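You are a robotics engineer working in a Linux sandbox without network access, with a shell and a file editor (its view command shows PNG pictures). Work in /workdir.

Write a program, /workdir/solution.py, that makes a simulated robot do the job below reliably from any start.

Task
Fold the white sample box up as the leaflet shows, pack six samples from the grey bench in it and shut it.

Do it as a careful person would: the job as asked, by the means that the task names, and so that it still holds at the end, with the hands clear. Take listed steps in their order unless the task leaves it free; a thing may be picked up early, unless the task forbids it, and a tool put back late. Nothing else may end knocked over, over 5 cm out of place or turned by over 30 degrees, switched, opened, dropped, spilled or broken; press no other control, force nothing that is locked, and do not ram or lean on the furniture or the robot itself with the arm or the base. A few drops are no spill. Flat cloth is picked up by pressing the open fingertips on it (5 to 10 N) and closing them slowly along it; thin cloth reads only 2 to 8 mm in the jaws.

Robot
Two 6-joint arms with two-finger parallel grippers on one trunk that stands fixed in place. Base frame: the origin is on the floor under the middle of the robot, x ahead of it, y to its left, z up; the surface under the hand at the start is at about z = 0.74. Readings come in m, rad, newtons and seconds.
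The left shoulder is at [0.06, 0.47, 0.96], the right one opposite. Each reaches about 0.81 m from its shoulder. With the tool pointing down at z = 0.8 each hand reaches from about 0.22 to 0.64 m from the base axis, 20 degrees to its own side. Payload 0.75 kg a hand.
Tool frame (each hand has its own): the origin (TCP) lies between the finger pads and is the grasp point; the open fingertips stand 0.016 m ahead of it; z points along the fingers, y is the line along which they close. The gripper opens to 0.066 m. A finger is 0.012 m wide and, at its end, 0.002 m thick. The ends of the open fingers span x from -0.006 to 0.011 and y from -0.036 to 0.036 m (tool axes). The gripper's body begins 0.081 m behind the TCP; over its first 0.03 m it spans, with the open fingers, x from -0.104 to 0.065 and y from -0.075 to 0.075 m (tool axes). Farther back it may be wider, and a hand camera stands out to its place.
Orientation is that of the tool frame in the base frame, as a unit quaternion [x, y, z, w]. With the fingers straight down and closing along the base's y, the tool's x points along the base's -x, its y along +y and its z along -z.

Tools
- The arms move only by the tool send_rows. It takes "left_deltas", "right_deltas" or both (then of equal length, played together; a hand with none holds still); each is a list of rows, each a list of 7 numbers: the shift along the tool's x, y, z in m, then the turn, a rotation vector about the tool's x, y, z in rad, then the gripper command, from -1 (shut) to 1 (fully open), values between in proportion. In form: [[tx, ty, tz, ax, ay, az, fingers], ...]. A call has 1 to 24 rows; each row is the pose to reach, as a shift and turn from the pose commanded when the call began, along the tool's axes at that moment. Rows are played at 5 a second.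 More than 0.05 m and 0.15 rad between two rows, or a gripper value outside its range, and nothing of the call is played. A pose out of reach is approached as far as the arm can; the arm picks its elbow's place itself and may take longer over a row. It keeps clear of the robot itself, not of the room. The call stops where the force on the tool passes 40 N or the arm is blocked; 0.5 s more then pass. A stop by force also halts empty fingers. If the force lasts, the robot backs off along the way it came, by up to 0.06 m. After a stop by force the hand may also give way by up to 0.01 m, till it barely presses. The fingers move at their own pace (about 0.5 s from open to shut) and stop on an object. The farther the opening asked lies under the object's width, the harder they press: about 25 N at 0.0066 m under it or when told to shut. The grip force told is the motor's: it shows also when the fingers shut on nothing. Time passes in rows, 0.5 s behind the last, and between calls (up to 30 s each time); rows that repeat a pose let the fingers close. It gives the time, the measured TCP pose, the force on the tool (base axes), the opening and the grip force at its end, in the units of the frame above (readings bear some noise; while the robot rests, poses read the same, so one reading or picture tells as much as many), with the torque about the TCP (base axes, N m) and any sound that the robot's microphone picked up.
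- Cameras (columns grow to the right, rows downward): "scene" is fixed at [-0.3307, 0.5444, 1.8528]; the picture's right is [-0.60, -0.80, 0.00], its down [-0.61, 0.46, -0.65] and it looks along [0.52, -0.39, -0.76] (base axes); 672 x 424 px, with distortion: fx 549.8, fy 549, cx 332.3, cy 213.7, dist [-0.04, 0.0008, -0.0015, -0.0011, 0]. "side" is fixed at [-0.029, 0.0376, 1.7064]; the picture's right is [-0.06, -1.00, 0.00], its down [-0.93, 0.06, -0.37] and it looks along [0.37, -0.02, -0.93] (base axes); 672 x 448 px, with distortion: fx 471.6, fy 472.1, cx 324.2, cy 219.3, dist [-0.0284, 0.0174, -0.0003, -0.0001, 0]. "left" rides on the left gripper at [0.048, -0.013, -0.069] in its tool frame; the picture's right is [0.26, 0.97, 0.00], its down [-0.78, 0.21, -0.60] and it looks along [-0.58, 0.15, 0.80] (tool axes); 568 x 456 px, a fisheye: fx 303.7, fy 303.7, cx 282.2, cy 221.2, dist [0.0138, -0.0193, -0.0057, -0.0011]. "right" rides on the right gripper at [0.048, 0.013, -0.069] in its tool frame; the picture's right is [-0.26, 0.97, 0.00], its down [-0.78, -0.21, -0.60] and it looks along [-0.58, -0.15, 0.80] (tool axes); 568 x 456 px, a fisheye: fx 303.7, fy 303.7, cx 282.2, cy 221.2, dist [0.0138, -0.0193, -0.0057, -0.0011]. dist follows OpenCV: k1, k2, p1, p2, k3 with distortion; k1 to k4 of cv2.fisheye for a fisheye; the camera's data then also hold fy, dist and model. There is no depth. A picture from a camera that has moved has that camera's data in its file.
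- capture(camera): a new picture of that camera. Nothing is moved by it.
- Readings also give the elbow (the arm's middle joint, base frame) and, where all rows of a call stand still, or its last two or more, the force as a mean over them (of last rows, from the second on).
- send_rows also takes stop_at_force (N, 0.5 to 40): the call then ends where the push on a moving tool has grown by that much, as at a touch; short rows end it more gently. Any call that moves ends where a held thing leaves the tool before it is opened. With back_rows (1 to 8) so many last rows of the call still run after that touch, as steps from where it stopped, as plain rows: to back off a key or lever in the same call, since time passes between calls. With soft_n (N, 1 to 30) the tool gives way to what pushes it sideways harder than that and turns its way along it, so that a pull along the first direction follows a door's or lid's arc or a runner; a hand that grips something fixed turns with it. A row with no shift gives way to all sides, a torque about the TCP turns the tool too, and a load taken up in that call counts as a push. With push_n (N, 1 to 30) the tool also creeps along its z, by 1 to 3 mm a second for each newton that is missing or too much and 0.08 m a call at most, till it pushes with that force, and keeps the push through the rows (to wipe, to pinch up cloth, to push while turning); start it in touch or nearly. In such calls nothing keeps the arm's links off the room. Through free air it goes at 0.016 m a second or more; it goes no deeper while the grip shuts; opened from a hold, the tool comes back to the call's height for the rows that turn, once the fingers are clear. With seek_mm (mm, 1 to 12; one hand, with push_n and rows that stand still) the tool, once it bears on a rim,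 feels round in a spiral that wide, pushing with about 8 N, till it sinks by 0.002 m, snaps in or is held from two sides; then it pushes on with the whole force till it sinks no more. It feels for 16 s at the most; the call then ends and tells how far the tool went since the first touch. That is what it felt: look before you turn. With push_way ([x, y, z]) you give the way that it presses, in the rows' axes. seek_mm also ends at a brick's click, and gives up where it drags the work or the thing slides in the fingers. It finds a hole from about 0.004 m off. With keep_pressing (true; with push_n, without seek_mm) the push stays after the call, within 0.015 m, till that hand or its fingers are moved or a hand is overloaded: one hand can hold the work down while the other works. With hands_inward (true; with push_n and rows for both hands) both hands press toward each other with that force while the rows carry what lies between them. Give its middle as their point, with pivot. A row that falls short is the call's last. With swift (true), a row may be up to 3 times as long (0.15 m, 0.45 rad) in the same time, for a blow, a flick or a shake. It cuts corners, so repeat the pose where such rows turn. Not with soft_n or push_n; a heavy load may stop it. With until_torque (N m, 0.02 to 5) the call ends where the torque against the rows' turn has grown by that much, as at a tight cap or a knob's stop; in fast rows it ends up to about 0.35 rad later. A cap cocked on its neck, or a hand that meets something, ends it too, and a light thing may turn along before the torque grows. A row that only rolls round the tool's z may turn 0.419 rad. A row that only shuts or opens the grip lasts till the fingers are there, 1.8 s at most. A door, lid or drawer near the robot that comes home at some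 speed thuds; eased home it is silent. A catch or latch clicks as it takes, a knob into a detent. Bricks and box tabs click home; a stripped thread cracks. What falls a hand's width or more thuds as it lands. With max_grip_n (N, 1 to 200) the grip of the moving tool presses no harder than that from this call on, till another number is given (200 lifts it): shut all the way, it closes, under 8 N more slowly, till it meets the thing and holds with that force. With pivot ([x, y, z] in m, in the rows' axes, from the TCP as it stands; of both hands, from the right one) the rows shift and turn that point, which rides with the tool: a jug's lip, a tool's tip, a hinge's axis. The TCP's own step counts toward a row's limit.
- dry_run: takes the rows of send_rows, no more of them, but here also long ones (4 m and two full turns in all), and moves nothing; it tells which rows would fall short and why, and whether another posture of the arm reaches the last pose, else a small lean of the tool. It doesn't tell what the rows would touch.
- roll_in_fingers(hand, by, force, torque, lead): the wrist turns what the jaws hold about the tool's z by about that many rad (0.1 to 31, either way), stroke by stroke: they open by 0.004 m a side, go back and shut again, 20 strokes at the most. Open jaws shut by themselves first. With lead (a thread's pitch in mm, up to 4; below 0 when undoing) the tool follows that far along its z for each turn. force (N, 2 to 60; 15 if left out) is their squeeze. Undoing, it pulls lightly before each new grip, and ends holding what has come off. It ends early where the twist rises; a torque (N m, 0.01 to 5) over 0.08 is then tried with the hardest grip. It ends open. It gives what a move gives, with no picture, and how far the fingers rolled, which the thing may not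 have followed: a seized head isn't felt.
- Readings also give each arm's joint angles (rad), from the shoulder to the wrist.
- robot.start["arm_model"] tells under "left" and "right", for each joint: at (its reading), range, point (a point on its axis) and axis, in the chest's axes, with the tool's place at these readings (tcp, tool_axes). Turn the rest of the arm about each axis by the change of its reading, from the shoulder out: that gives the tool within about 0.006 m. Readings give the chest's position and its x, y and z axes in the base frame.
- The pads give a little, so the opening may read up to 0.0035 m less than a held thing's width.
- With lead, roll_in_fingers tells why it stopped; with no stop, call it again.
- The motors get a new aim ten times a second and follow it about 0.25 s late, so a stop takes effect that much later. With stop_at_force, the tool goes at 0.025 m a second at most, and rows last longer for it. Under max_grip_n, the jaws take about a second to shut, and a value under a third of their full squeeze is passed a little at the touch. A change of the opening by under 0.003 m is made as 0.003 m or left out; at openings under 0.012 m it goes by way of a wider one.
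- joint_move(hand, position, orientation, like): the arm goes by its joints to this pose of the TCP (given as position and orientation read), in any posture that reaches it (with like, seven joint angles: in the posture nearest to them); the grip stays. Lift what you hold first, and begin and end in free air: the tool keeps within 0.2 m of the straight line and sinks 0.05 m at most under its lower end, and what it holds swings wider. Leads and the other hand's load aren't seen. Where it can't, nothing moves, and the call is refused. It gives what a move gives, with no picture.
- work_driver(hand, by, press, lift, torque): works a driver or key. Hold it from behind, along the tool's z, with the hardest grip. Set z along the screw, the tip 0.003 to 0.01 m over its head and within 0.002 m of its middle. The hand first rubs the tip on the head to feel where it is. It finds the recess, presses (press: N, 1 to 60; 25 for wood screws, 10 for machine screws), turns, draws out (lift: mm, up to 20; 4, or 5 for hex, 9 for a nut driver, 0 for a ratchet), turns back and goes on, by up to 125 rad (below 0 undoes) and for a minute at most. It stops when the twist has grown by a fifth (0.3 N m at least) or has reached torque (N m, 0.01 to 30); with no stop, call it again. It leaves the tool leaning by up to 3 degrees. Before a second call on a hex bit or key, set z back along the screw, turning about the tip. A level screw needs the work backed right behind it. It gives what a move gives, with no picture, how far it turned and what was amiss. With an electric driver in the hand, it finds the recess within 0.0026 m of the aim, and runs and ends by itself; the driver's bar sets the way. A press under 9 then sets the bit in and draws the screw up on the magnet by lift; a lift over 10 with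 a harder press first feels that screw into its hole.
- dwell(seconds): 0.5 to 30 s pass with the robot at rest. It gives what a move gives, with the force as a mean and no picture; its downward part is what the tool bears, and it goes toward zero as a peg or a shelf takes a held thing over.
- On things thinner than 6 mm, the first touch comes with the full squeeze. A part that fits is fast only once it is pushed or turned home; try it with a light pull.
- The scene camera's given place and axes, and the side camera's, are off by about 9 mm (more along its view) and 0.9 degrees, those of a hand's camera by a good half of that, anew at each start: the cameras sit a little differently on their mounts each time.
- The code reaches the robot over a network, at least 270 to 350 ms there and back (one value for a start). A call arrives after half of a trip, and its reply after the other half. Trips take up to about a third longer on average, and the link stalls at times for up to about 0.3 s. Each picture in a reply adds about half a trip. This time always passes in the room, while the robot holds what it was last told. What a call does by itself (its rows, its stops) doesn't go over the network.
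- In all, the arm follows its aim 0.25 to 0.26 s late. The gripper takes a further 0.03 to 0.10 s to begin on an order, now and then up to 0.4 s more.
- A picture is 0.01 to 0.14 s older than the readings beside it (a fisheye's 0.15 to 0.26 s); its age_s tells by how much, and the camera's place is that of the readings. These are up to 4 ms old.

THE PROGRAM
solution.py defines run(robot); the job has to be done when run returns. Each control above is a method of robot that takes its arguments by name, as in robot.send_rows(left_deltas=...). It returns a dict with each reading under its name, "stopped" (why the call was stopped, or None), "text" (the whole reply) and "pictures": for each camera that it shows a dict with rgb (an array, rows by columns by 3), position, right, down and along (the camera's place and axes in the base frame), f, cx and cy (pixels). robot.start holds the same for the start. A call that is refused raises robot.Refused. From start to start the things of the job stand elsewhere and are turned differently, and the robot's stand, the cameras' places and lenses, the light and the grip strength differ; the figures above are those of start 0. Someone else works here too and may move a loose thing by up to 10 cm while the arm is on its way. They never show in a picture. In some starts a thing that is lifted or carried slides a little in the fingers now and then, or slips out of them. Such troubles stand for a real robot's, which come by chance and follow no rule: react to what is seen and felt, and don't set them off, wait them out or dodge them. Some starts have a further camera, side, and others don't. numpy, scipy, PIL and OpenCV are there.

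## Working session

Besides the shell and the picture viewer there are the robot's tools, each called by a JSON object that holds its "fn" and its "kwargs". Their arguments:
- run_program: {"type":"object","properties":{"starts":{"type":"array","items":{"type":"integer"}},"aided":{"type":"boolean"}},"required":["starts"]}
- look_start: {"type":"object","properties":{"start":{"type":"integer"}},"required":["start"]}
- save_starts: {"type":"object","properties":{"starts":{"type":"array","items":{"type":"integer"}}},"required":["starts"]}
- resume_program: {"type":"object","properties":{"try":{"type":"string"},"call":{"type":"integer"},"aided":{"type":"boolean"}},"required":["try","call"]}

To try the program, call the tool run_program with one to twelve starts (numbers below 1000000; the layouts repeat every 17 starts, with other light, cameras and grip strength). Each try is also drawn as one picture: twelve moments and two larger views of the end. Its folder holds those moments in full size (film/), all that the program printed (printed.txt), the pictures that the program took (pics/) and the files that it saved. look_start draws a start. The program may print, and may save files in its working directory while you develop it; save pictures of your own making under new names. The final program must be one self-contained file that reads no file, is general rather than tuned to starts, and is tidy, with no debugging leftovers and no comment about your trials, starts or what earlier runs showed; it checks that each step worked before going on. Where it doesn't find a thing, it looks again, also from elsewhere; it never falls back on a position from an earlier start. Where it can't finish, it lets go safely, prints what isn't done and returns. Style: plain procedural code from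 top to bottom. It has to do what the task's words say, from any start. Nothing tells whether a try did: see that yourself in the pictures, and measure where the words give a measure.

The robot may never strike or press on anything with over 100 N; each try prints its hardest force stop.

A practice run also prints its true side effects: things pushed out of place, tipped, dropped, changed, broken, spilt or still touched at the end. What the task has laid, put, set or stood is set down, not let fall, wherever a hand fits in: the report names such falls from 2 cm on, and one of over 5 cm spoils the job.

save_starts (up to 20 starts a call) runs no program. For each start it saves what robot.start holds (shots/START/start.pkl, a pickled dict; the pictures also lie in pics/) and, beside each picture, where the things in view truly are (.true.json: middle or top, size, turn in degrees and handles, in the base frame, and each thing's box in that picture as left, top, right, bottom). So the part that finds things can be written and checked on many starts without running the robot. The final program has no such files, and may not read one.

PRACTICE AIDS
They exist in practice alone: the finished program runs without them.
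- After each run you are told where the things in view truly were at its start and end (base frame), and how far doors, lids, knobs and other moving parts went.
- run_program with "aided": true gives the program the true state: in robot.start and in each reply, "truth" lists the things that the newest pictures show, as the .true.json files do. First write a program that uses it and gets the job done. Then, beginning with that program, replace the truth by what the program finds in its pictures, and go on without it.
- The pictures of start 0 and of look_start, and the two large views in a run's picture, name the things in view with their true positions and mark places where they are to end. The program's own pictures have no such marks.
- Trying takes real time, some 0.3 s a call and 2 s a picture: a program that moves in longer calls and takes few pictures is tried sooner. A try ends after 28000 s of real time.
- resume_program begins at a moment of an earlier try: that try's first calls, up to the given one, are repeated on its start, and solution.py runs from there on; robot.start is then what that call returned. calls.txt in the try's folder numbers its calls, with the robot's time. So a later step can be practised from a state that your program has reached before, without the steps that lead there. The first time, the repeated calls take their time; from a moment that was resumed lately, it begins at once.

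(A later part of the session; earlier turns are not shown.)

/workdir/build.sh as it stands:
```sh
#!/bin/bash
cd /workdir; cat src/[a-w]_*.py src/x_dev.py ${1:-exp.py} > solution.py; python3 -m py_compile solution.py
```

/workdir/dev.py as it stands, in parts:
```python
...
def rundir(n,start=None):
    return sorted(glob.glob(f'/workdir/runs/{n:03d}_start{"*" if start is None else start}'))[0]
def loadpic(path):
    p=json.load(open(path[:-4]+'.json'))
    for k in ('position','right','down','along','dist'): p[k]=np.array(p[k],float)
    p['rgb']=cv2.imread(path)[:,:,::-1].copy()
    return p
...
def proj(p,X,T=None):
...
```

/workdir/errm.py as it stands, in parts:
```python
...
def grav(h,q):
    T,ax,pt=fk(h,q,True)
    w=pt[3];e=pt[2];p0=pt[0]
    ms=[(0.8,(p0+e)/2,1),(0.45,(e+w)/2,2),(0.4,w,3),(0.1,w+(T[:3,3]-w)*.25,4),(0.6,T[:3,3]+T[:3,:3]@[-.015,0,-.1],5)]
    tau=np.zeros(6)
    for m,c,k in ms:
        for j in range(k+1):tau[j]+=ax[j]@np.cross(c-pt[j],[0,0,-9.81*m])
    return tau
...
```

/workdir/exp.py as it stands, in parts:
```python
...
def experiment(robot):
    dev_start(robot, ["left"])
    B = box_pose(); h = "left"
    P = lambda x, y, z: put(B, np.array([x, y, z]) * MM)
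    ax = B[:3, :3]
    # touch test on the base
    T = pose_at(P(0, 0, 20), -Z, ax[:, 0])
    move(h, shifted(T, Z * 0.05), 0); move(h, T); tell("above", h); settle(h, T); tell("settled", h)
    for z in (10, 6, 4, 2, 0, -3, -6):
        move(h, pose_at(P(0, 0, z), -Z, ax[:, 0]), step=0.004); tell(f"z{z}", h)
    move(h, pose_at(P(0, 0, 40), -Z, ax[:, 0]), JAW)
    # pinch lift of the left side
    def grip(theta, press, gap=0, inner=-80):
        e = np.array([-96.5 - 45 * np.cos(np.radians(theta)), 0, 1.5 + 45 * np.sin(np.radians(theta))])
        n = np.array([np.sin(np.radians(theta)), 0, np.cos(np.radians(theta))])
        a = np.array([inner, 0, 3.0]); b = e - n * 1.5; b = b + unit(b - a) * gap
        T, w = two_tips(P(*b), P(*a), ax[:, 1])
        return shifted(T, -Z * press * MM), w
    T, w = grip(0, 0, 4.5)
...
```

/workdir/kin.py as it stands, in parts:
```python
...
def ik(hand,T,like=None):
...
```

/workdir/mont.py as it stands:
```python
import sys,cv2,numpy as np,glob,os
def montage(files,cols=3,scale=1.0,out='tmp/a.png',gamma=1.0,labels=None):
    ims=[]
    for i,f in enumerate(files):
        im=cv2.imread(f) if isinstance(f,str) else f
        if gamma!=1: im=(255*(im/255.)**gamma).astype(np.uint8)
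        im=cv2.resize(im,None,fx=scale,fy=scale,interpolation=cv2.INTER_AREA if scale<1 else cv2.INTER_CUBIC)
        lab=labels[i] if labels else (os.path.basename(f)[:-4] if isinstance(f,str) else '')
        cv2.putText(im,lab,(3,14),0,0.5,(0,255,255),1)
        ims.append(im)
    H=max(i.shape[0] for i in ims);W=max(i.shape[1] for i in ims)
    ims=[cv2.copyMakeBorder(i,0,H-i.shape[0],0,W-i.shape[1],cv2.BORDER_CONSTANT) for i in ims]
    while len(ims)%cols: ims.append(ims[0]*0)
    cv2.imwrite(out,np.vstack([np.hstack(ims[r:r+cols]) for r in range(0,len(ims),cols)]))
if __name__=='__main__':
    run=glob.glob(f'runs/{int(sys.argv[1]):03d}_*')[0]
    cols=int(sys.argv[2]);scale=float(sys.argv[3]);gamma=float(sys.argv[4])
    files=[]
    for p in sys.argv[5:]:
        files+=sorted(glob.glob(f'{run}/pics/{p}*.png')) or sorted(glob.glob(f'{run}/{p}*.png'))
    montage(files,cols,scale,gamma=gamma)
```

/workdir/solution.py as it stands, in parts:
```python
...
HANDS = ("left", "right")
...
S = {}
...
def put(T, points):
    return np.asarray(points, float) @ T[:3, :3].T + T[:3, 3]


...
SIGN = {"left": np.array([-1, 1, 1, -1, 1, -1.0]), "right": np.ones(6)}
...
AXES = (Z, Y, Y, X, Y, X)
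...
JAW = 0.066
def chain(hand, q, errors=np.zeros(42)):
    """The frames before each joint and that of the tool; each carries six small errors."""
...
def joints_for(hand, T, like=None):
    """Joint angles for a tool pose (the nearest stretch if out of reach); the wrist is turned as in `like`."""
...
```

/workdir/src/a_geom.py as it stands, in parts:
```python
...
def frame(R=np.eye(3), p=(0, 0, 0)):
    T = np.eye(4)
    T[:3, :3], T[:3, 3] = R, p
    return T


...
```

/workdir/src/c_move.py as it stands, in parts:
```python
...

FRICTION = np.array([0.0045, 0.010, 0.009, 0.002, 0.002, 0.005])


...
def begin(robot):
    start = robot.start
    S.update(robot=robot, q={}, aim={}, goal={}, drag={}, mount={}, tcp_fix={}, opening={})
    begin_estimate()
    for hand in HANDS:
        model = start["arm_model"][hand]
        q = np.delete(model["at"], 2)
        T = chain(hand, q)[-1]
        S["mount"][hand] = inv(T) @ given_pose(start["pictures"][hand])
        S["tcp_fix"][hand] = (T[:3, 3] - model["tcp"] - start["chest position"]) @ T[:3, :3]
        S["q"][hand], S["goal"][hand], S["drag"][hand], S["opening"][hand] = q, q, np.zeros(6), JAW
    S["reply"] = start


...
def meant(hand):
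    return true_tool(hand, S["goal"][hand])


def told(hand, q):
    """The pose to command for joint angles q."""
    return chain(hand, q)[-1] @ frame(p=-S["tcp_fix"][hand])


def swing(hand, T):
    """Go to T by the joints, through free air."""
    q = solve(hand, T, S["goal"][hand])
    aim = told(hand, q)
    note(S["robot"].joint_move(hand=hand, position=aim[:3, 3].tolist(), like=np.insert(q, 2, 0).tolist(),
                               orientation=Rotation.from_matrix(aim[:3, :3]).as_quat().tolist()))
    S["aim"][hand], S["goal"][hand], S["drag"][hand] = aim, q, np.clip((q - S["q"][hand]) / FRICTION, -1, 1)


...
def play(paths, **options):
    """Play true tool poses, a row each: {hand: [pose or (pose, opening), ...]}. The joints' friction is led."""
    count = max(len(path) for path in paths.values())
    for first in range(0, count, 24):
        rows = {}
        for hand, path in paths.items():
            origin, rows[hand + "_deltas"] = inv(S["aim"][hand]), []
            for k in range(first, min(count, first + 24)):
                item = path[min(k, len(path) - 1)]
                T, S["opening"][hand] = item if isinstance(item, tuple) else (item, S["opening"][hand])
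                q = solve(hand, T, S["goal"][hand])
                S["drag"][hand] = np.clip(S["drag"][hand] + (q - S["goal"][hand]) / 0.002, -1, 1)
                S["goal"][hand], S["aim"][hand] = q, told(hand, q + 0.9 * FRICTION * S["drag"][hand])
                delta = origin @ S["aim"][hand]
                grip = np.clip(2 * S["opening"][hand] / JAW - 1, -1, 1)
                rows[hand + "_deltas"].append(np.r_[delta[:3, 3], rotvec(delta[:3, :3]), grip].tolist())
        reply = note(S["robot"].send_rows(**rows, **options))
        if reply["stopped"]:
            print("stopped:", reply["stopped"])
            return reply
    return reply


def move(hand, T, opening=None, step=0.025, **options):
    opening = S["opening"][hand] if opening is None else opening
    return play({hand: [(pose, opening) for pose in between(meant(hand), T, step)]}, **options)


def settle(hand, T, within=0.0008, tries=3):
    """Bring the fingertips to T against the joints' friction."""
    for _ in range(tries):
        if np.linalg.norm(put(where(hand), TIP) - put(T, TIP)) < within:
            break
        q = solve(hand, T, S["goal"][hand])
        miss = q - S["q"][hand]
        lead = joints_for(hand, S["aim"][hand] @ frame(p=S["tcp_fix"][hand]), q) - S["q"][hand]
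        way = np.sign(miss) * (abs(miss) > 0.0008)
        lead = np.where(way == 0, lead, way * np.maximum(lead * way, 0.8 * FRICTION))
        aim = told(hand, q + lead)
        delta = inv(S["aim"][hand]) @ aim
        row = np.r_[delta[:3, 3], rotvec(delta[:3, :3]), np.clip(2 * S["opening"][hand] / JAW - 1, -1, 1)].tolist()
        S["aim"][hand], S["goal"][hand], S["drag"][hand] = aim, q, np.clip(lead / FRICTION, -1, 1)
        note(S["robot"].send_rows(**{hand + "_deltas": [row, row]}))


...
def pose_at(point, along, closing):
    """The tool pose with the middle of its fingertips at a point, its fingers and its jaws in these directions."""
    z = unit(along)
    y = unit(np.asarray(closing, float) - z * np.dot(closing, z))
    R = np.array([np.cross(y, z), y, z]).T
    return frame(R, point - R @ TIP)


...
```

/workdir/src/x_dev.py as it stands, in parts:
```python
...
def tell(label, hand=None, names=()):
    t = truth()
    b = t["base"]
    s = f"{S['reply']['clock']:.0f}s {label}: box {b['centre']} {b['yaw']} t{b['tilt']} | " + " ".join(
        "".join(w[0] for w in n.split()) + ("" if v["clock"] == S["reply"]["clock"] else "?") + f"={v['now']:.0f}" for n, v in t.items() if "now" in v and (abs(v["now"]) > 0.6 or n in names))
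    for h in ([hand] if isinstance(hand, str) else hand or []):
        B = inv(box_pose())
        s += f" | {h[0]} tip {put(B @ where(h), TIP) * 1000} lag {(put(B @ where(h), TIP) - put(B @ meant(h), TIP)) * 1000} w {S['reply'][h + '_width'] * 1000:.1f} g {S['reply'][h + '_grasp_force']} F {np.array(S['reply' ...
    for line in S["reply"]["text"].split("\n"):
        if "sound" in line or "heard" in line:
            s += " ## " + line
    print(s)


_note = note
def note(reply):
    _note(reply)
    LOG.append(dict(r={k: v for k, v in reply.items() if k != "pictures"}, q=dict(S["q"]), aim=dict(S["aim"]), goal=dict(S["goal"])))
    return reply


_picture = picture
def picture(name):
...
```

```bash
cd /workdir; python3 -c "
from dev import *
L=pickle.load(open(rundir(5)+'/log.pkl','rb'))
from kin import *
pq=0
for l in [l for l in L if 'pic' not in l][2:32]:
    h='left';q=l['q'][h];qc=ik(h,l['aim'][h],q)
    print(l['r']['clock'],'dq',np.round((q-pq)*1000).astype(int),'q-qc',np.round((q-qc)*1000).astype(int),'lead',np.round((qc-l['goal'][h])*1000).astype(int),l['r'][h+'_force'],l['r'][h+'_ft_torque']);pq=q
"
```

```text
3.9 dq [ 957  555  905    0 1717  952] q-qc [ 0  9  4 -1 -2  0] lead [ 0 -2  2  0  0  0] [-1.0, 2.3, 1.2] [-0.11, -0.05, -0.05]
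6.4 dq [  -3 -123  795  -63 -715   44] q-qc [ 7  5  0  4  1 -4] lead [-4  8 10 -2 -2  5] [2.1, -1.3, 3.2] [0.01, 0.04, -0.03]
11.1 dq [ -360  -154   338   362  -303 -2204] q-qc [ 7  6 -1 -8  1 12] lead [-5  8  8  2  3 -5] [1.1, -1.5, 3.4] [0.04, -0.05, 0.05]
14.4 dq [ 522    5   74 -922  -68 2026] q-qc [-5  7 14  4 -2 -5] lead [ 4  8 -7 -2  2  4] [-1.9, 6.8, 2.1] [-0.03, 0.03, -0.07]
19.3 dq [-302  124 -357  731  216  705] q-qc [  4  10  14  -3   5 -12] lead [-3  8 -7  2  0  5] [-6.9, 6.4, 0.4] [0.05, -0.02, -0.14]
24.1 dq [ -868  -592   251  -185   465 -1550] q-qc [ 4 23 15  3  0  1] lead [ -5 -10  -8  -2   3  -5] [-0.4, -1.8, -5.7] [-0.04, -0.08, 0.09]
29.8 dq [ 915  749 -422    9 -315 -448] q-qc [-1  3 23 -3 -2  6] lead [ 3  8 -8  2  2 -5] [-7.4, 7.0, 1.0] [-0.11, -0.03, 0.13]
31.2 dq [   0   96   18    2 -119   -3] q-qc [-1  5  1 -1  1  4] lead [ 3  8  9  2 -1 -5] [1.3, -1.8, 3.0] [0.05, 0.04, 0.09]
32.5 dq [-2  1  0  1 -1 -1] q-qc [ 5 23 16  1 -1 -6] lead [-4 -9 -7  1 -1  3] [-0.6, 0.3, -2.8] [-0.05, -0.1, 0.01]
33.8 dq [-1 -5 -6 -1  1  3] q-qc [ 5 32 19  2 -2 -5] lead [ -5 -23 -16  -2   2   6] [0.2, -1.5, -4.7] [0.06, 0.1, -0.03]
35.1 dq [ 0 -6 -5  0  3  0] q-qc [ 5 36 17  3  0 -5] lead [ -5 -32 -19  -2   2   5] [-0.1, 0.1, -5.4] [0.04, 0.05, -0.07]
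36.5 dq [  1  32   6  -4 -33   2] q-qc [ 5  6  3 -2 -7  0] lead [-5  8 -2 -2 -2  3] [1.3, -1.6, 2.6] [0.08, 0.04, -0.06]
37.8 dq [ 0  5 -1  0 -3  1] q-qc [ 5  2  1 -2 -1  1] lead [-5  8 -1 -2 -2  3] [1.6, -1.3, 9.8] [0.12, 0.15, -0.1]
38.9 dq [ 0  0 -1  0  1  0] q-qc [ 5 -1  0 -2  5  2] lead [-5  8  0 -2 -2  3] [-4.8, 4.1, 10.0] [-0.08, -0.01, 0.11]
40.0 dq [0 0 0 0 0 0] q-qc [ 5 -6  0 -2  9  1] lead [-5  8  0 -2 -2  3] [-5.1, 3.9, 12.6] [0.06, 0.16, 0.11]
41.1 dq [ 0  0 -1  0  2  0] q-qc [ 5 -9 -1 -2 15  1] lead [-5  8  0 -2 -2  3] [-3.9, 4.5, 16.5] [0.15, 0.19, 0.09]
42.2 dq [ 0 -1  2  0 -3  0] q-qc [  5 -16   1  -2  19   2] lead [-5  8 -1 -2 -2  3] [-9.2, 10.5, 21.2] [-0.07, 0.05, 0.07]
43.2 dq [ 0  0 -1  0  0  0] q-qc [  5 -23   1  -2  25   2] lead [-5  8 -2 -2 -2  3] [-10.8, 10.7, 25.3] [0.03, 0.16, 0.11]
44.5 dq [ -3 -61   0   0  76  -1] q-qc [ 2 30 15 -1 -5 -1] lead [ -5 -10  -8  -2   2   4] [2.4, -3.1, -5.1] [-0.06, -0.04, 0.05]
46.4 dq [ 260 -109  244  -54 -145  293] q-qc [-4 27  3  4  1 -6] lead [  3 -10   9  -2  -2   4] [4.3, -8.4, -4.7] [0.1, 0.05, -0.08]
47.5 dq [  0  30   1  -5 -41   2] q-qc [ -4 -16  -1   3  20  -8] lead [ 3  8  9 -2 -2  4] [2.4, -0.6, 3.0] [0.07, 0.09, 0.02]
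48.8 dq [  0   9  -1   0 -16   0] q-qc [ -5 -16  13   4  22 -14] lead [  4  16  -6  -3 -20   8] [-3.3, 7.6, 3.0] [0.15, 0.08, -0.06]
50.0 dq [-1 -1 -3  0 -8  7] q-qc [ -6 -16  18   5  16 -12] lead [  5  16 -13  -4 -22  14] [-3.1, 7.6, 2.3] [0.11, 0.02, -0.11]
51.3 dq [ 5  1 -8 -9 27  1] q-qc [ -3 -15  14  -2  19   8] lead [  6  16 -18  -5   2  -5] [-3.9, 8.2, 2.1] [-0.11, -0.05, 0.1]
54.4 dq [  0  11  -2  -2 -21   0] q-qc [  0 -22   1  -6  28   0] lead [ 3  8 -7 -2 -2  1] [2.2, -0.4, 3.8] [0.09, 0.04, -0.04]
55.9 dq [-6 -1  2  0  1 -6] q-qc [  8 -24   6  -6  27   6] lead [-5  8 -7 -2  0 -5] [-0.3, -1.0, 2.6] [-0.01, 0.0, 0.07]
57.4 dq [ -35    5   -8   98   32 -102] q-qc [  4 -23  16  -3  24   3] lead [-5  8 -7  2  2 -5] [-4.4, 7.3, 2.5] [-0.07, -0.08, 0.07]
58.8 dq [-28   5 -18  73  33 -77] q-qc [  8 -25  18 -12  19  15] lead [-5  8 -7  2  2 -5] [-5.1, 6.2, 2.4] [-0.08, -0.09, 0.06]
61.8 dq [ -62   27  -48  144   92 -155] q-qc [  7 -22  19  -9  17  11] lead [-5  8 -8  2  2 -5] [-5.5, 6.7, 1.8] [-0.06, -0.14, 0.04]
63.6 dq [ -62   37  -60  111  113 -114] q-qc [  4 -22  17 -10  21  14] lead [-5  8 -8  2  2 -5] [-5.9, 6.1, 2.4] [0.0, -0.11, 0.1]
```

```bash
cd /workdir; python3 -c "
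from dev import *
L=pickle.load(open(rundir(5)+'/log.pkl','rb'))
for l in [l for l in L if 'pic' not in l][2:42]:
    t=[x for x in l['r']['text'].split('\n') if not x.startswith(('left_','right_','chest','clock','left joints','right joints'))]
    if t:print(l['r']['clock'],t)
"; ls runs/005*/pics | grep png | tail -12 | tr '\n' ' '
```

```text
47.5 ["left hand out of reach, approached as far as the arm can: row 1 (row 1: the arm would meet the robot's body; short by 0.009 m and 0.0 rad)"]
54.4 ["left hand out of reach, approached as far as the arm can: row 3 (row 3: the arm would meet the robot's body; short by 0.004 m and 0.0 rad)"]
017_side.png 040_left.png 042_side.png 043_scene.png 049_left.png 050_side.png 053_left.png 055_side.png 060_left.png 061_side.png 064_side.png 065_scene.png 
```

```bash
cd /workdir; cat > t_fric.py <<'EOF'
from errm import *
for st in (1,7):
  LL=pickle.load(open(rundir(4,st)+'/log.pkl','rb'));LL=[l for l in LL if 'pic' not in l]
  for h in ('left','right'):
    rows=[];prev=None;pT=None
    for l in LL:
        q=np.delete(l['r'][h+'_joint angles'],2);T=l['cmd'][h]
        if any('out of reach' in k for k in l['r']):print('oor')
        if pT is not None and abs(T-pT).max()>1e-4:
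            Tm=frame(T[:3,:3]@Rot.from_rotvec(.08*Rot.from_matrix(T[:3,:3].T@pT[:3,:3]).as_rotvec()).as_matrix(),T[:3,3]*.92+pT[:3,3]*.08)
            d=ik(h,T,q)-ik(h,Tm,q)
            rows.append((T,q,d,grav(h,q),q-prev,l['r'][h+'_force']+l['r'][h+'_ft_torque']))
        prev=q;pT=T
    s=np.array([np.sign(r[2])*((abs(r[4])>.015)&(np.sign(r[4])==np.sign(r[2]))&(abs(r[2])>.002)) for r in rows]);G=np.array([r[3] for r in rows])
    def lag(x):
        E=frame(Rot.from_rotvec(x[:3]).as_matrix(),x[3:6]);return np.array([r[1]-ik(h,E@r[0],r[1]) for r in rows])
    def f(x):
        return np.r_[((lag(x)-(x[6:12]*G-s*(x[12:18]+x[18:24]*abs(G))))*abs(s)).ravel()/.002,x[6:]/.02]
    r=least_squares(f,np.zeros(24),loss='soft_l1');x=r.x
    print(st,h,'sag',(x[6:12]*1000).round(1),'f',(x[12:18]*1000).round(1),'fg',(x[18:]*1000).round(1),'res',(r.fun[:-18].reshape(-1,6).std(0)*2).round(1),'G',abs(G).mean(0).round(1))
    La=lag(x)-x[6:12]*G;tau=[]
    for r in rows:
        T,ax,pt=fk(h,r[1],True);tau.append(np.cross(ax,T[:3,3]-pt)@r[5][:3]+ax@r[5][3:])
    tau=np.array(tau);print('    tau std',tau.std(0).round(2),'kp',[(La[:,j]@tau[:,j]/(La[:,j]@La[:,j])).round(0) for j in range(6)],[np.corrcoef(La[:,j],tau[:,j])[0,1].round(2) for j in range(6)])
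EOF
python3 t_fric.py; python3 -c "
from dev import *
from mont import montage
ims=[]
for st,c in ((2,'side'),(2,'scene'),(9,'side'),(7,'scene')):
    p=loadpic(f'shots/{st}/pics/000_{c}.png');im=(255*(p['rgb'][:,:,::-1]/255)**.6).astype(np.uint8).copy()
    for x,z,col in ((.16,.83,(0,0,255)),(.18,.83,(0,255,0)),(.16,.79,(255,0,0))):
        for u in proj(p,np.array([[x,y,z] for y in np.arange(-.6,.61,.05)])):
            if np.isfinite(u).all():cv2.circle(im,tuple(u.astype(int)),1,col,-1)
    ims.append(im)
montage(ims,2,1)
"
```

```text
1 left sag [ 0.   2.6  2.3 12.3 16.  35.6] f [3.7 4.  6.2 1.8 2.1 5.8] fg [-0.   1.2  0.9 -0.3 -2.5 -4.5] res [2.1 2.5 4.2 1.8 3.3 3.1] G [0.  6.9 3.4 0.2 0.2 0. ]
    tau std [0.71 0.97 2.55 0.31 1.75 0.09] kp [np.float64(36.0), np.float64(11.0), np.float64(213.0), np.float64(3.0), np.float64(-87.0), np.float64(11.0)] [np.float64(0.22), np.float64(0.18), np.float64(0.84), np.float64(0.04), np.float64(-0.2), np.float64(0.81)]
1 right sag [ 0.   3.   0.1  7.2 12.7  9.6] f [ 2.2  1.2 -2.8  2.4  3.1  5.5] fg [ 0.   1.6  3.2 -0.9 -4.6 -3.8] res [1.5 2.1 4.2 2.1 3.2 3. ] G [0.  8.4 3.7 0.3 0.1 0. ]
    tau std [1.18 1.04 2.64 0.29 2.1  0.06] kp [np.float64(107.0), np.float64(13.0), np.float64(196.0), np.float64(-22.0), np.float64(-130.0), np.float64(8.0)] [np.float64(0.26), np.float64(0.28), np.float64(0.75), np.float64(-0.31), np.float64(-0.25), np.float64(0.76)]
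7 left sag [-0.   2.5  3.3 12.5 10.  -6.8] f [ 3.6  2.3 -2.8  3.   1.8  5.4] fg [ 0.   1.4  3.3 -1.7  1.8 -3. ] res [2.1 2.5 3.6 1.5 2.6 2.7] G [0.  7.2 3.3 0.2 0.2 0. ]
    tau std [0.74 0.88 2.62 0.29 1.86 0.08] kp [np.float64(51.0), np.float64(3.0), np.float64(240.0), np.float64(-7.0), np.float64(-215.0), np.float64(10.0)] [np.float64(0.32), np.float64(0.08), np.float64(0.85), np.float64(-0.07), np.float64(-0.41), np.float64(0.75)]Traceback (most recent call last):
  File "/workdir/t_fric.py", line 19, in <module>
    r=least_squares(f,np.zeros(24),loss='soft_l1');x=r.x
    return func(*args, **kwargs)
    result = trf(vector_fun.fun, vector_fun.jac, x0, f0, J0, lb, ub, ftol, xtol,
                 gtol, max_nfev, x_scale, loss_function, tr_solver,
                 tr_options.copy(), verbose, callback=callback_wrapped)
    return trf_no_bounds(
        fun, jac, x0, f0, J0, ftol, xtol, gtol, max_nfev, x_scale,
        loss_function, tr_solver, tr_options, verbose, callback=callback)
    f_new = fun(x_new)
    self._update_fun()
    ~~~~~~~~~~~~~~~~^^
    self.f = self.fun_wrapped(xp_copy(self.x))
             ~~~~~~~~~~~~~~~~^^^^^^^^^^^^^^^^^
    return np.atleast_1d(self.fun(x))
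                         ~~~~~~~~^^^
    return self.f(x, *self.args, **self.kwargs)
           ~~~~~~^^^^^^^^^^^^^^^^^^^^^^^^^^^^^^
  File "/workdir/t_fric.py", line 18, in f
    return np.r_[((lag(x)-(x[6:12]*G-s*(x[12:18]+x[18:24]*abs(G))))*abs(s)).ravel()/.002,x[6:]/.02]
                   ~~~^^^
  File "/workdir/t_fric.py", line 16, in lag
    E=frame(Rot.from_rotvec(x[:3]).as_matrix(),x[3:6]);return np.array([r[1]-ik(h,E@r[0],r[1]) for r in rows])
                                                                        ~~~~^~~~~~~~~~~~~~~~~~
TypeError: unsupported operand type(s) for -: 'float' and 'NoneType'
```

View /workdir/tmp/a.png

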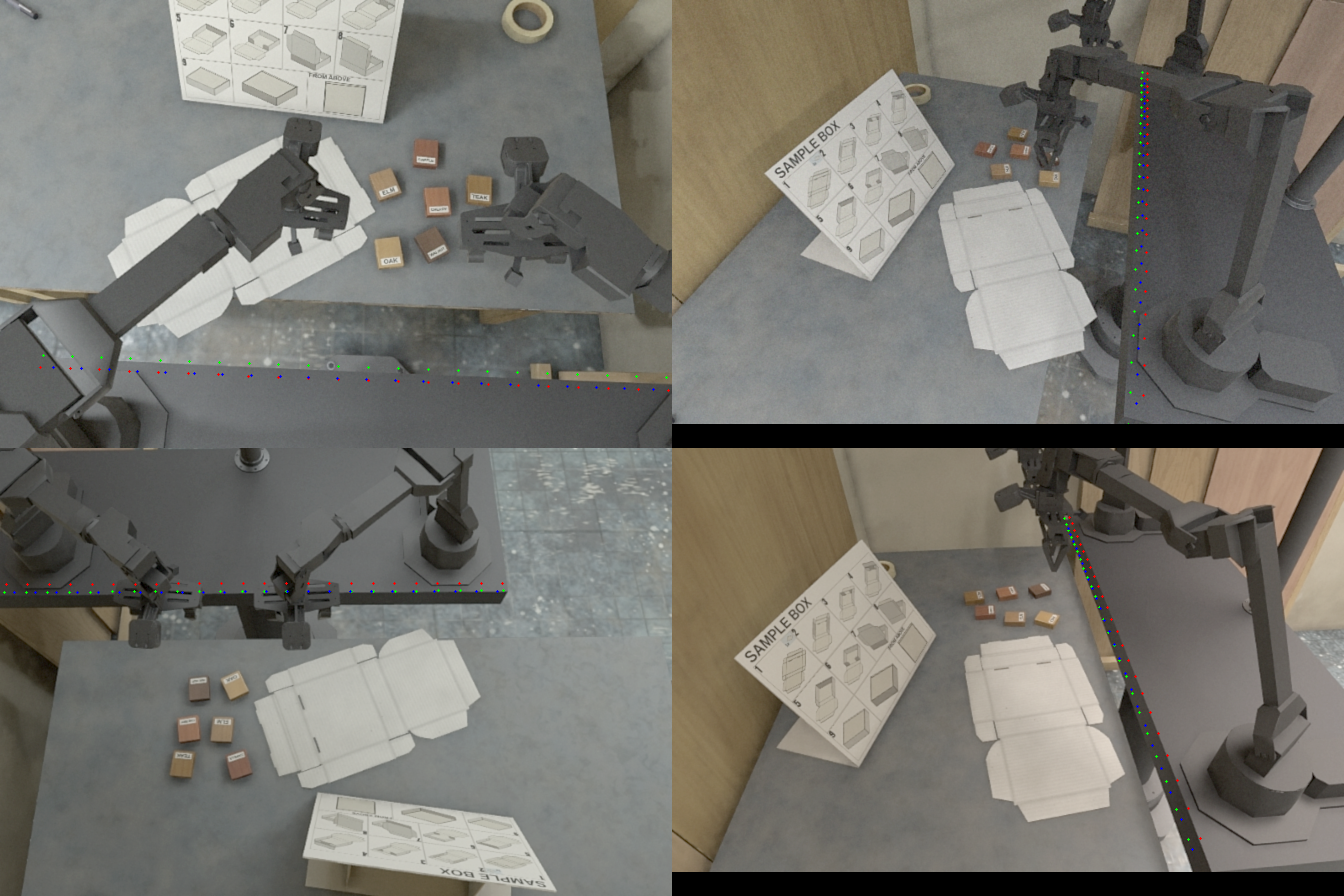

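```bash
cd /workdir
python3 - <<'EOF'
import re
s=open('src/c_move.py').read()
s=s.replace('''FRICTION = np.array([0.0045, 0.010, 0.009, 0.002, 0.002, 0.005])
''','''def joint_lags(hand, q):
    """How far each joint sags under the arm's weight, and how far its friction holds it back, in rad."""
    frames = chain(hand, q)
    points = np.array([frames[1][:3, 3], frames[2][:3, 3], frames[4][:3, 3], put(frames[6], [-0.015, 0, -0.1])])
    weights = np.array([4.0, 6.1, 6.9, 6.1])
    load = np.zeros(6)
    for j, first in ((1, 0), (2, 1), (3, 3), (4, 3)):
        load[j] = np.cross(weights[first:] @ (points[first:] - frames[j][:3, 3]), -Z) @ frames[j][:3, :3] @ AXES[j] * SIGN[hand][j]
    return load * [0, 0.0026, 0.0025, 0.012, 0.012, 0], [0.0035, 0.003, 0.004, 0.002, 0.002, 0.005] + abs(load) * [0, 0.0013, 0.0013, 0, 0, 0]
''')
s=s.replace("np.clip((q - S[\"q\"][hand]) / FRICTION, -1, 1)","np.zeros(6)")
s=s.replace('''S["goal"][hand], S["aim"][hand] = q, told(hand, q + 0.9 * FRICTION * S["drag"][hand])''','''sag, friction = joint_lags(hand, q)
                S["goal"][hand], S["aim"][hand] = q, told(hand, q - sag + 0.9 * friction * S["drag"][hand])''')
s=s.replace('''        lead = joints_for(hand, S["aim"][hand] @ frame(p=S["tcp_fix"][hand]), q) - S["q"][hand]
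''','''        sag, friction = joint_lags(hand, q)
        lead = joints_for(hand, S["aim"][hand] @ frame(p=S["tcp_fix"][hand]), q) - S["q"][hand] + sag
''')
s=s.replace("0.8 * FRICTION","0.8 * friction").replace("aim = told(hand, q + lead)","aim = told(hand, q - sag + lead)").replace("lead / FRICTION","lead / friction")
open('src/c_move.py','w').write(s)
s=open('src/x_dev.py').read()
s=s.replace('''    _note(reply)
''','''    _note(reply)
    for line in reply["text"].split("\\n"):
        if not line.startswith(("left_", "right_", "chest", "clock", "left joints", "right joints")):
            print("   ##", line[:200])
''').replace('''    for line in S["reply"]["text"].split("\\n"):
        if "sound" in line or "heard" in line:
            s += " ## " + line
''','')
open('src/x_dev.py','w').write(s)
s=open('exp.py').read()
s=s.replace("move(h, pose_at(P(0, 0, 40), -Z, ax[:, 0]), JAW)","move(h, pose_at(P(0, 0, 40), -Z, ax[:, 0])); move(h, meant(h), JAW)").replace("(10, 6, 4, 2, 0, -3, -6)","(10, 5, 2, -2)")
open('exp.py','w').write(s)
EOF
./build.sh; python3 -c "
exec(open('solution.py').read())
from errm import grav
for h in HANDS:
  q=np.array([.6,.6,1.3,.4,1.3,0]);print(joint_lags(h,q)[0]/[1,.0026,.0025,.012,.012,1],grav(h,q))"
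```

```text
[ 0.      7.942   3.7607 -0.2071  0.0371  0.    ] [ 0.      7.9438  3.7561 -0.2173  0.0319  0.0325]
[ 0.      7.942   3.7607 -0.2071  0.0371  0.    ] [ 0.      7.9438  3.7561 -0.2173  0.0319  0.0325]
```

{"fn": "run_program", "kwargs": {"starts": [4], "aided": true}}

```text
start 4: the program ran to its end; ended at 90 s after 55 calls; force stops 0; side effects: none; picture: runs/006_start4/film.png
truly, at the start (base frame, m): white sample box middle [0.448, 0.206, 0.741], turned -3.0 degrees; sample middle [0.506, -0.023, 0.749], turned -72.0 degrees; white sample box inside top [0.449, 0.207, 0.743], turned -3.0 degrees; sample middle [0.322, -0.017, 0.749], turned -82.0 degrees; sample middle [0.257, -0.117, 0.749], turned -99.0 degrees; sample middle [0.407, -0.031, 0.749], turned -61.0 degrees; sample middle [0.53, -0.123, 0.749], turned -112.0 degrees; sample middle [0.352, -0.126, 0.749], turned -100.0 degrees; white sample box left side middle [0.329, 0.213, 0.741], turned to 0.0 degrees (shut 90.0, open 0.0); white sample box left front ear middle [0.323, 0.106, 0.741], turned to -0.0 degrees (shut 90.0, open 0.0); white sample box front wall middle [0.442, 0.101, 0.741], turned to -0.0 degrees (shut 90.0, open 0.0); white sample box wall top middle [0.441, 0.076, 0.741], turned to -0.0 degrees (shut 90.0, open 0.0); white sample box left back ear middle [0.336, 0.316, 0.741], turned to 0.0 degrees (shut 90.0, open 0.0); white sample box back wall middle [0.455, 0.31, 0.741], turned to -0.0 degrees (shut 90.0, open 0.0); white sample box inner wall middle [0.439, 0.05, 0.741], turned to 0.0 degrees (shut 90.0, open 0.0); white sample box right side middle [0.567, 0.198, 0.741], turned to 0.0 degrees (shut 90.0, open 0.0)
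truly, at the end (base frame, m): white sample box middle [0.452, 0.204, 0.742], turned -3.0 degrees; sample middle [0.506, -0.023, 0.749], turned -72.0 degrees; white sample box inside top [0.452, 0.206, 0.743], turned -3.0 degrees; sample middle [0.322, -0.017, 0.749], turned -82.0 degrees; sample middle [0.257, -0.117, 0.749], turned -99.0 degrees; sample middle [0.407, -0.031, 0.749], turned -61.0 degrees; sample middle [0.53, -0.123, 0.749], turned -112.0 degrees; sample middle [0.352, -0.126, 0.749], turned -100.0 degrees; white sample box left side middle [0.333, 0.211, 0.742], turned to 0.2 degrees (shut 90.0, open 0.0); white sample box left back ear middle [0.339, 0.315, 0.742], turned to 0.2 degrees (shut 90.0, open 0.0); white sample box left front ear middle [0.326, 0.105, 0.742], turned to 0.1 degrees (shut 90.0, open 0.0); white sample box front wall middle [0.445, 0.1, 0.742], turned to 0.1 degrees (shut 90.0, open 0.0); white sample box back wall middle [0.458, 0.308, 0.742], turned to 0.0 degrees (shut 90.0, open 0.0); white sample box wall top middle [0.444, 0.074, 0.742], turned to -0.0 degrees (shut 90.0, open 0.0); white sample box inner wall middle [0.442, 0.049, 0.742], turned to -0.0 degrees (shut 90.0, open 0.0); white sample box left lid wing middle [0.355, 0.417, 0.742], turned to 0.0 degrees (shut 90.0, open 0.0)
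truly, parts that move: white sample box left side turns from 90 (shut) to 0 (open) degrees: 0 at the start, 0 to 0.2 on the way, 0.2 at the end; white sample box left front ear turns from 90 (shut) to 0 (open) degrees: -0 at the start, -0 to 0.1 on the way, 0.1 at the end; white sample box front wall turns from 90 (shut) to 0 (open) degrees: -0 at the start, -0 to 0.1 on the way, 0.1 at the end; white sample box wall top turns from 90 (shut) to 0 (open) degrees: -0 at the start, -0 to -0 on the way, -0 at the end; white sample box left back ear turns from 90 (shut) to 0 (open) degrees: 0 at the start, 0 to 0.2 on the way, 0.2 at the end; white sample box back wall turns from 90 (shut) to 0 (open) degrees: -0 at the start, -0 to 0.1 on the way, 0 at the end; white sample box inner wall turns from 90 (shut) to 0 (open) degrees: 0 at the start, 0 to 0 on the way, -0 at the end; white sample box right side turns from 90 (shut) to 0 (open) degrees: 0 at the start, 0 to 0 on the way, 0 at the end
ox [0.448, 0.206, 0.741] -3.0 t0 |  | l tip [ 0.5 -0.7 20.9] lag [ 0.5 -0.7  0.9] w 0.0 g 24.5 F [ 1.9 -0.6  2.5]
36s settled: box [0.448, 0.206, 0.741] -3.0 t0 |  | l tip [-1.  -1.6 20.2] lag [-1.  -1.6  0.2] w 0.0 g 25.1 F [-0.9 -0.4 -3.8]
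37s z10: box [0.448, 0.206, 0.741] -3.0 t0 |  | l tip [ 1.5 -2.9 11.1] lag [ 1.5 -2.9  1.1] w 0.0 g 24.7 F [-1.4 -0.6  3. ]
39s z5: box [0.448, 0.206, 0.741] -3.0 t0 |  | l tip [ 2.5 -2.8  6.4] lag [ 2.5 -2.8  1.4] w 0.0 g 24.6 F [ 2.  -0.8  2.1]
40s z2: box [0.448, 0.206, 0.741] -3.0 t0 |  | l tip [ 2.4 -2.6  3.8] lag [ 2.4 -2.6  1.8] w 0.0 g 24.7 F [ 1.3 -0.7  2.3]
41s z-2: box [0.448, 0.206, 0.741] -3.0 t0 |  | l tip [ 2.6 -2.7  2.5] lag [ 2.6 -2.7  4.5] w 0.0 g 24.5 F [-1.4  0.2  8.3]
51s ready: box [0.448, 0.206, 0.742] -3.0 t0 |  | l tip [-113.1   -0.1    7.3] lag [-0.1 -0.1 -0.1] w 65.7 g 0.0 F [-2.2 -0.7 -4.3]
54s down: box [0.448, 0.206, 0.742] -3.0 t0 |  | l tip [-110.8   -1.7    1.3] lag [ 2.2 -1.7  4.9] w 65.8 g 0.4 F [-5.6  4.2 12.7]
56s squeeze: box [0.448, 0.206, 0.742] -3.0 t0 |  | l tip [-113.5   -1.7    0.8] lag [-2.7 -1.7  4.3] w 60.7 g 2.2 F [-9.   6.  15.3]
58s lift 5 w61: box [0.45, 0.205, 0.741] -3.0 t0 |  | l tip [-111.4   -2.4    2.6] lag [-0.7 -2.4  4.1] w 59.4 g 0.1 F [-10.    4.4  11.3]
59s lift 10 w61: box [0.45, 0.205, 0.741] -3.0 t0 |  | l tip [-111.1   -2.4    4.6] lag [-0.6 -2.4  4.2] w 59.2 g 0.0 F [-10.2   6.   13.1]
62s lift 20 w61: box [0.45, 0.205, 0.741] -3.0 t0 |  | l tip [-110.4   -2.7    8.5] lag [-0.8 -2.7  4.3] w 59.2 g 0.1 F [-8.1  4.8 12.3]
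65s lift 30 w60: box [0.45, 0.205, 0.741] -3.0 t0 |  | l tip [-109.    -2.5   12.1] lag [-0.9 -2.5  4.3] w 57.9 g 0.0 F [-7.7  4.2 11. ]
68s lift 40 w58: box [0.45, 0.205, 0.741] -3.0 t0 |  | l tip [-107.5   -3.    15.9] lag [-1.6 -3.   4.8] w 57.9 g 0.1 F [-9.2  3.9 10.2]
70s lift 50 w57: box [0.45, 0.205, 0.741] -3.0 t0 |  | l tip [-104.3   -3.3   18.6] lag [-1.  -3.3  4.6] w 54.1 g 0.1 F [-9.2  3.7  9.5]
72s lift 60 w55: box [0.45, 0.205, 0.741] -3.0 t0 |  | l tip [-101.9   -3.5   21.8] lag [-1.8 -3.5  5.4] w 53.9 g 0.0 F [-10.9   4.4  10.8]
75s open: box [0.451, 0.204, 0.741] -3.0 t0 |  | l tip [-102.9   -3.8   25. ] lag [-2.7 -3.8  8.6] w 63.4 g 0.0 F [-3.   0.7 15.7]
77s away: box [0.452, 0.204, 0.742] -3.0 t0 |  | l tip [-119.3    1.4   96.6] lag [0.9 1.5 0.2] w 65.7 g 0.1 F [ 9.  -5.  -3.4]
82s wait: box [0.452, 0.204, 0.742] -3.0 t0 | 
86s wait: box [0.452, 0.204, 0.742] -3.0 t0 | 
90s wait: box [0.452, 0.204, 0.742] -3.0 t0 |
```

```bash
cd /workdir; ls; wc -l src/*.py exp.py
```

```text
__pycache__
ba.py
build.sh
dev.py
errm.py
errm2.py
exp.py
fing.py
flat.py
kin.py
mont.py
mot0.py
pics
runs
shots
solution.py
src
start0
t_cal.py
t_fric.py
tmp
  211 src/a_geom.py
  215 src/b_see.py
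  135 src/c_move.py
  101 src/x_dev.py
   37 exp.py
  699 total
```

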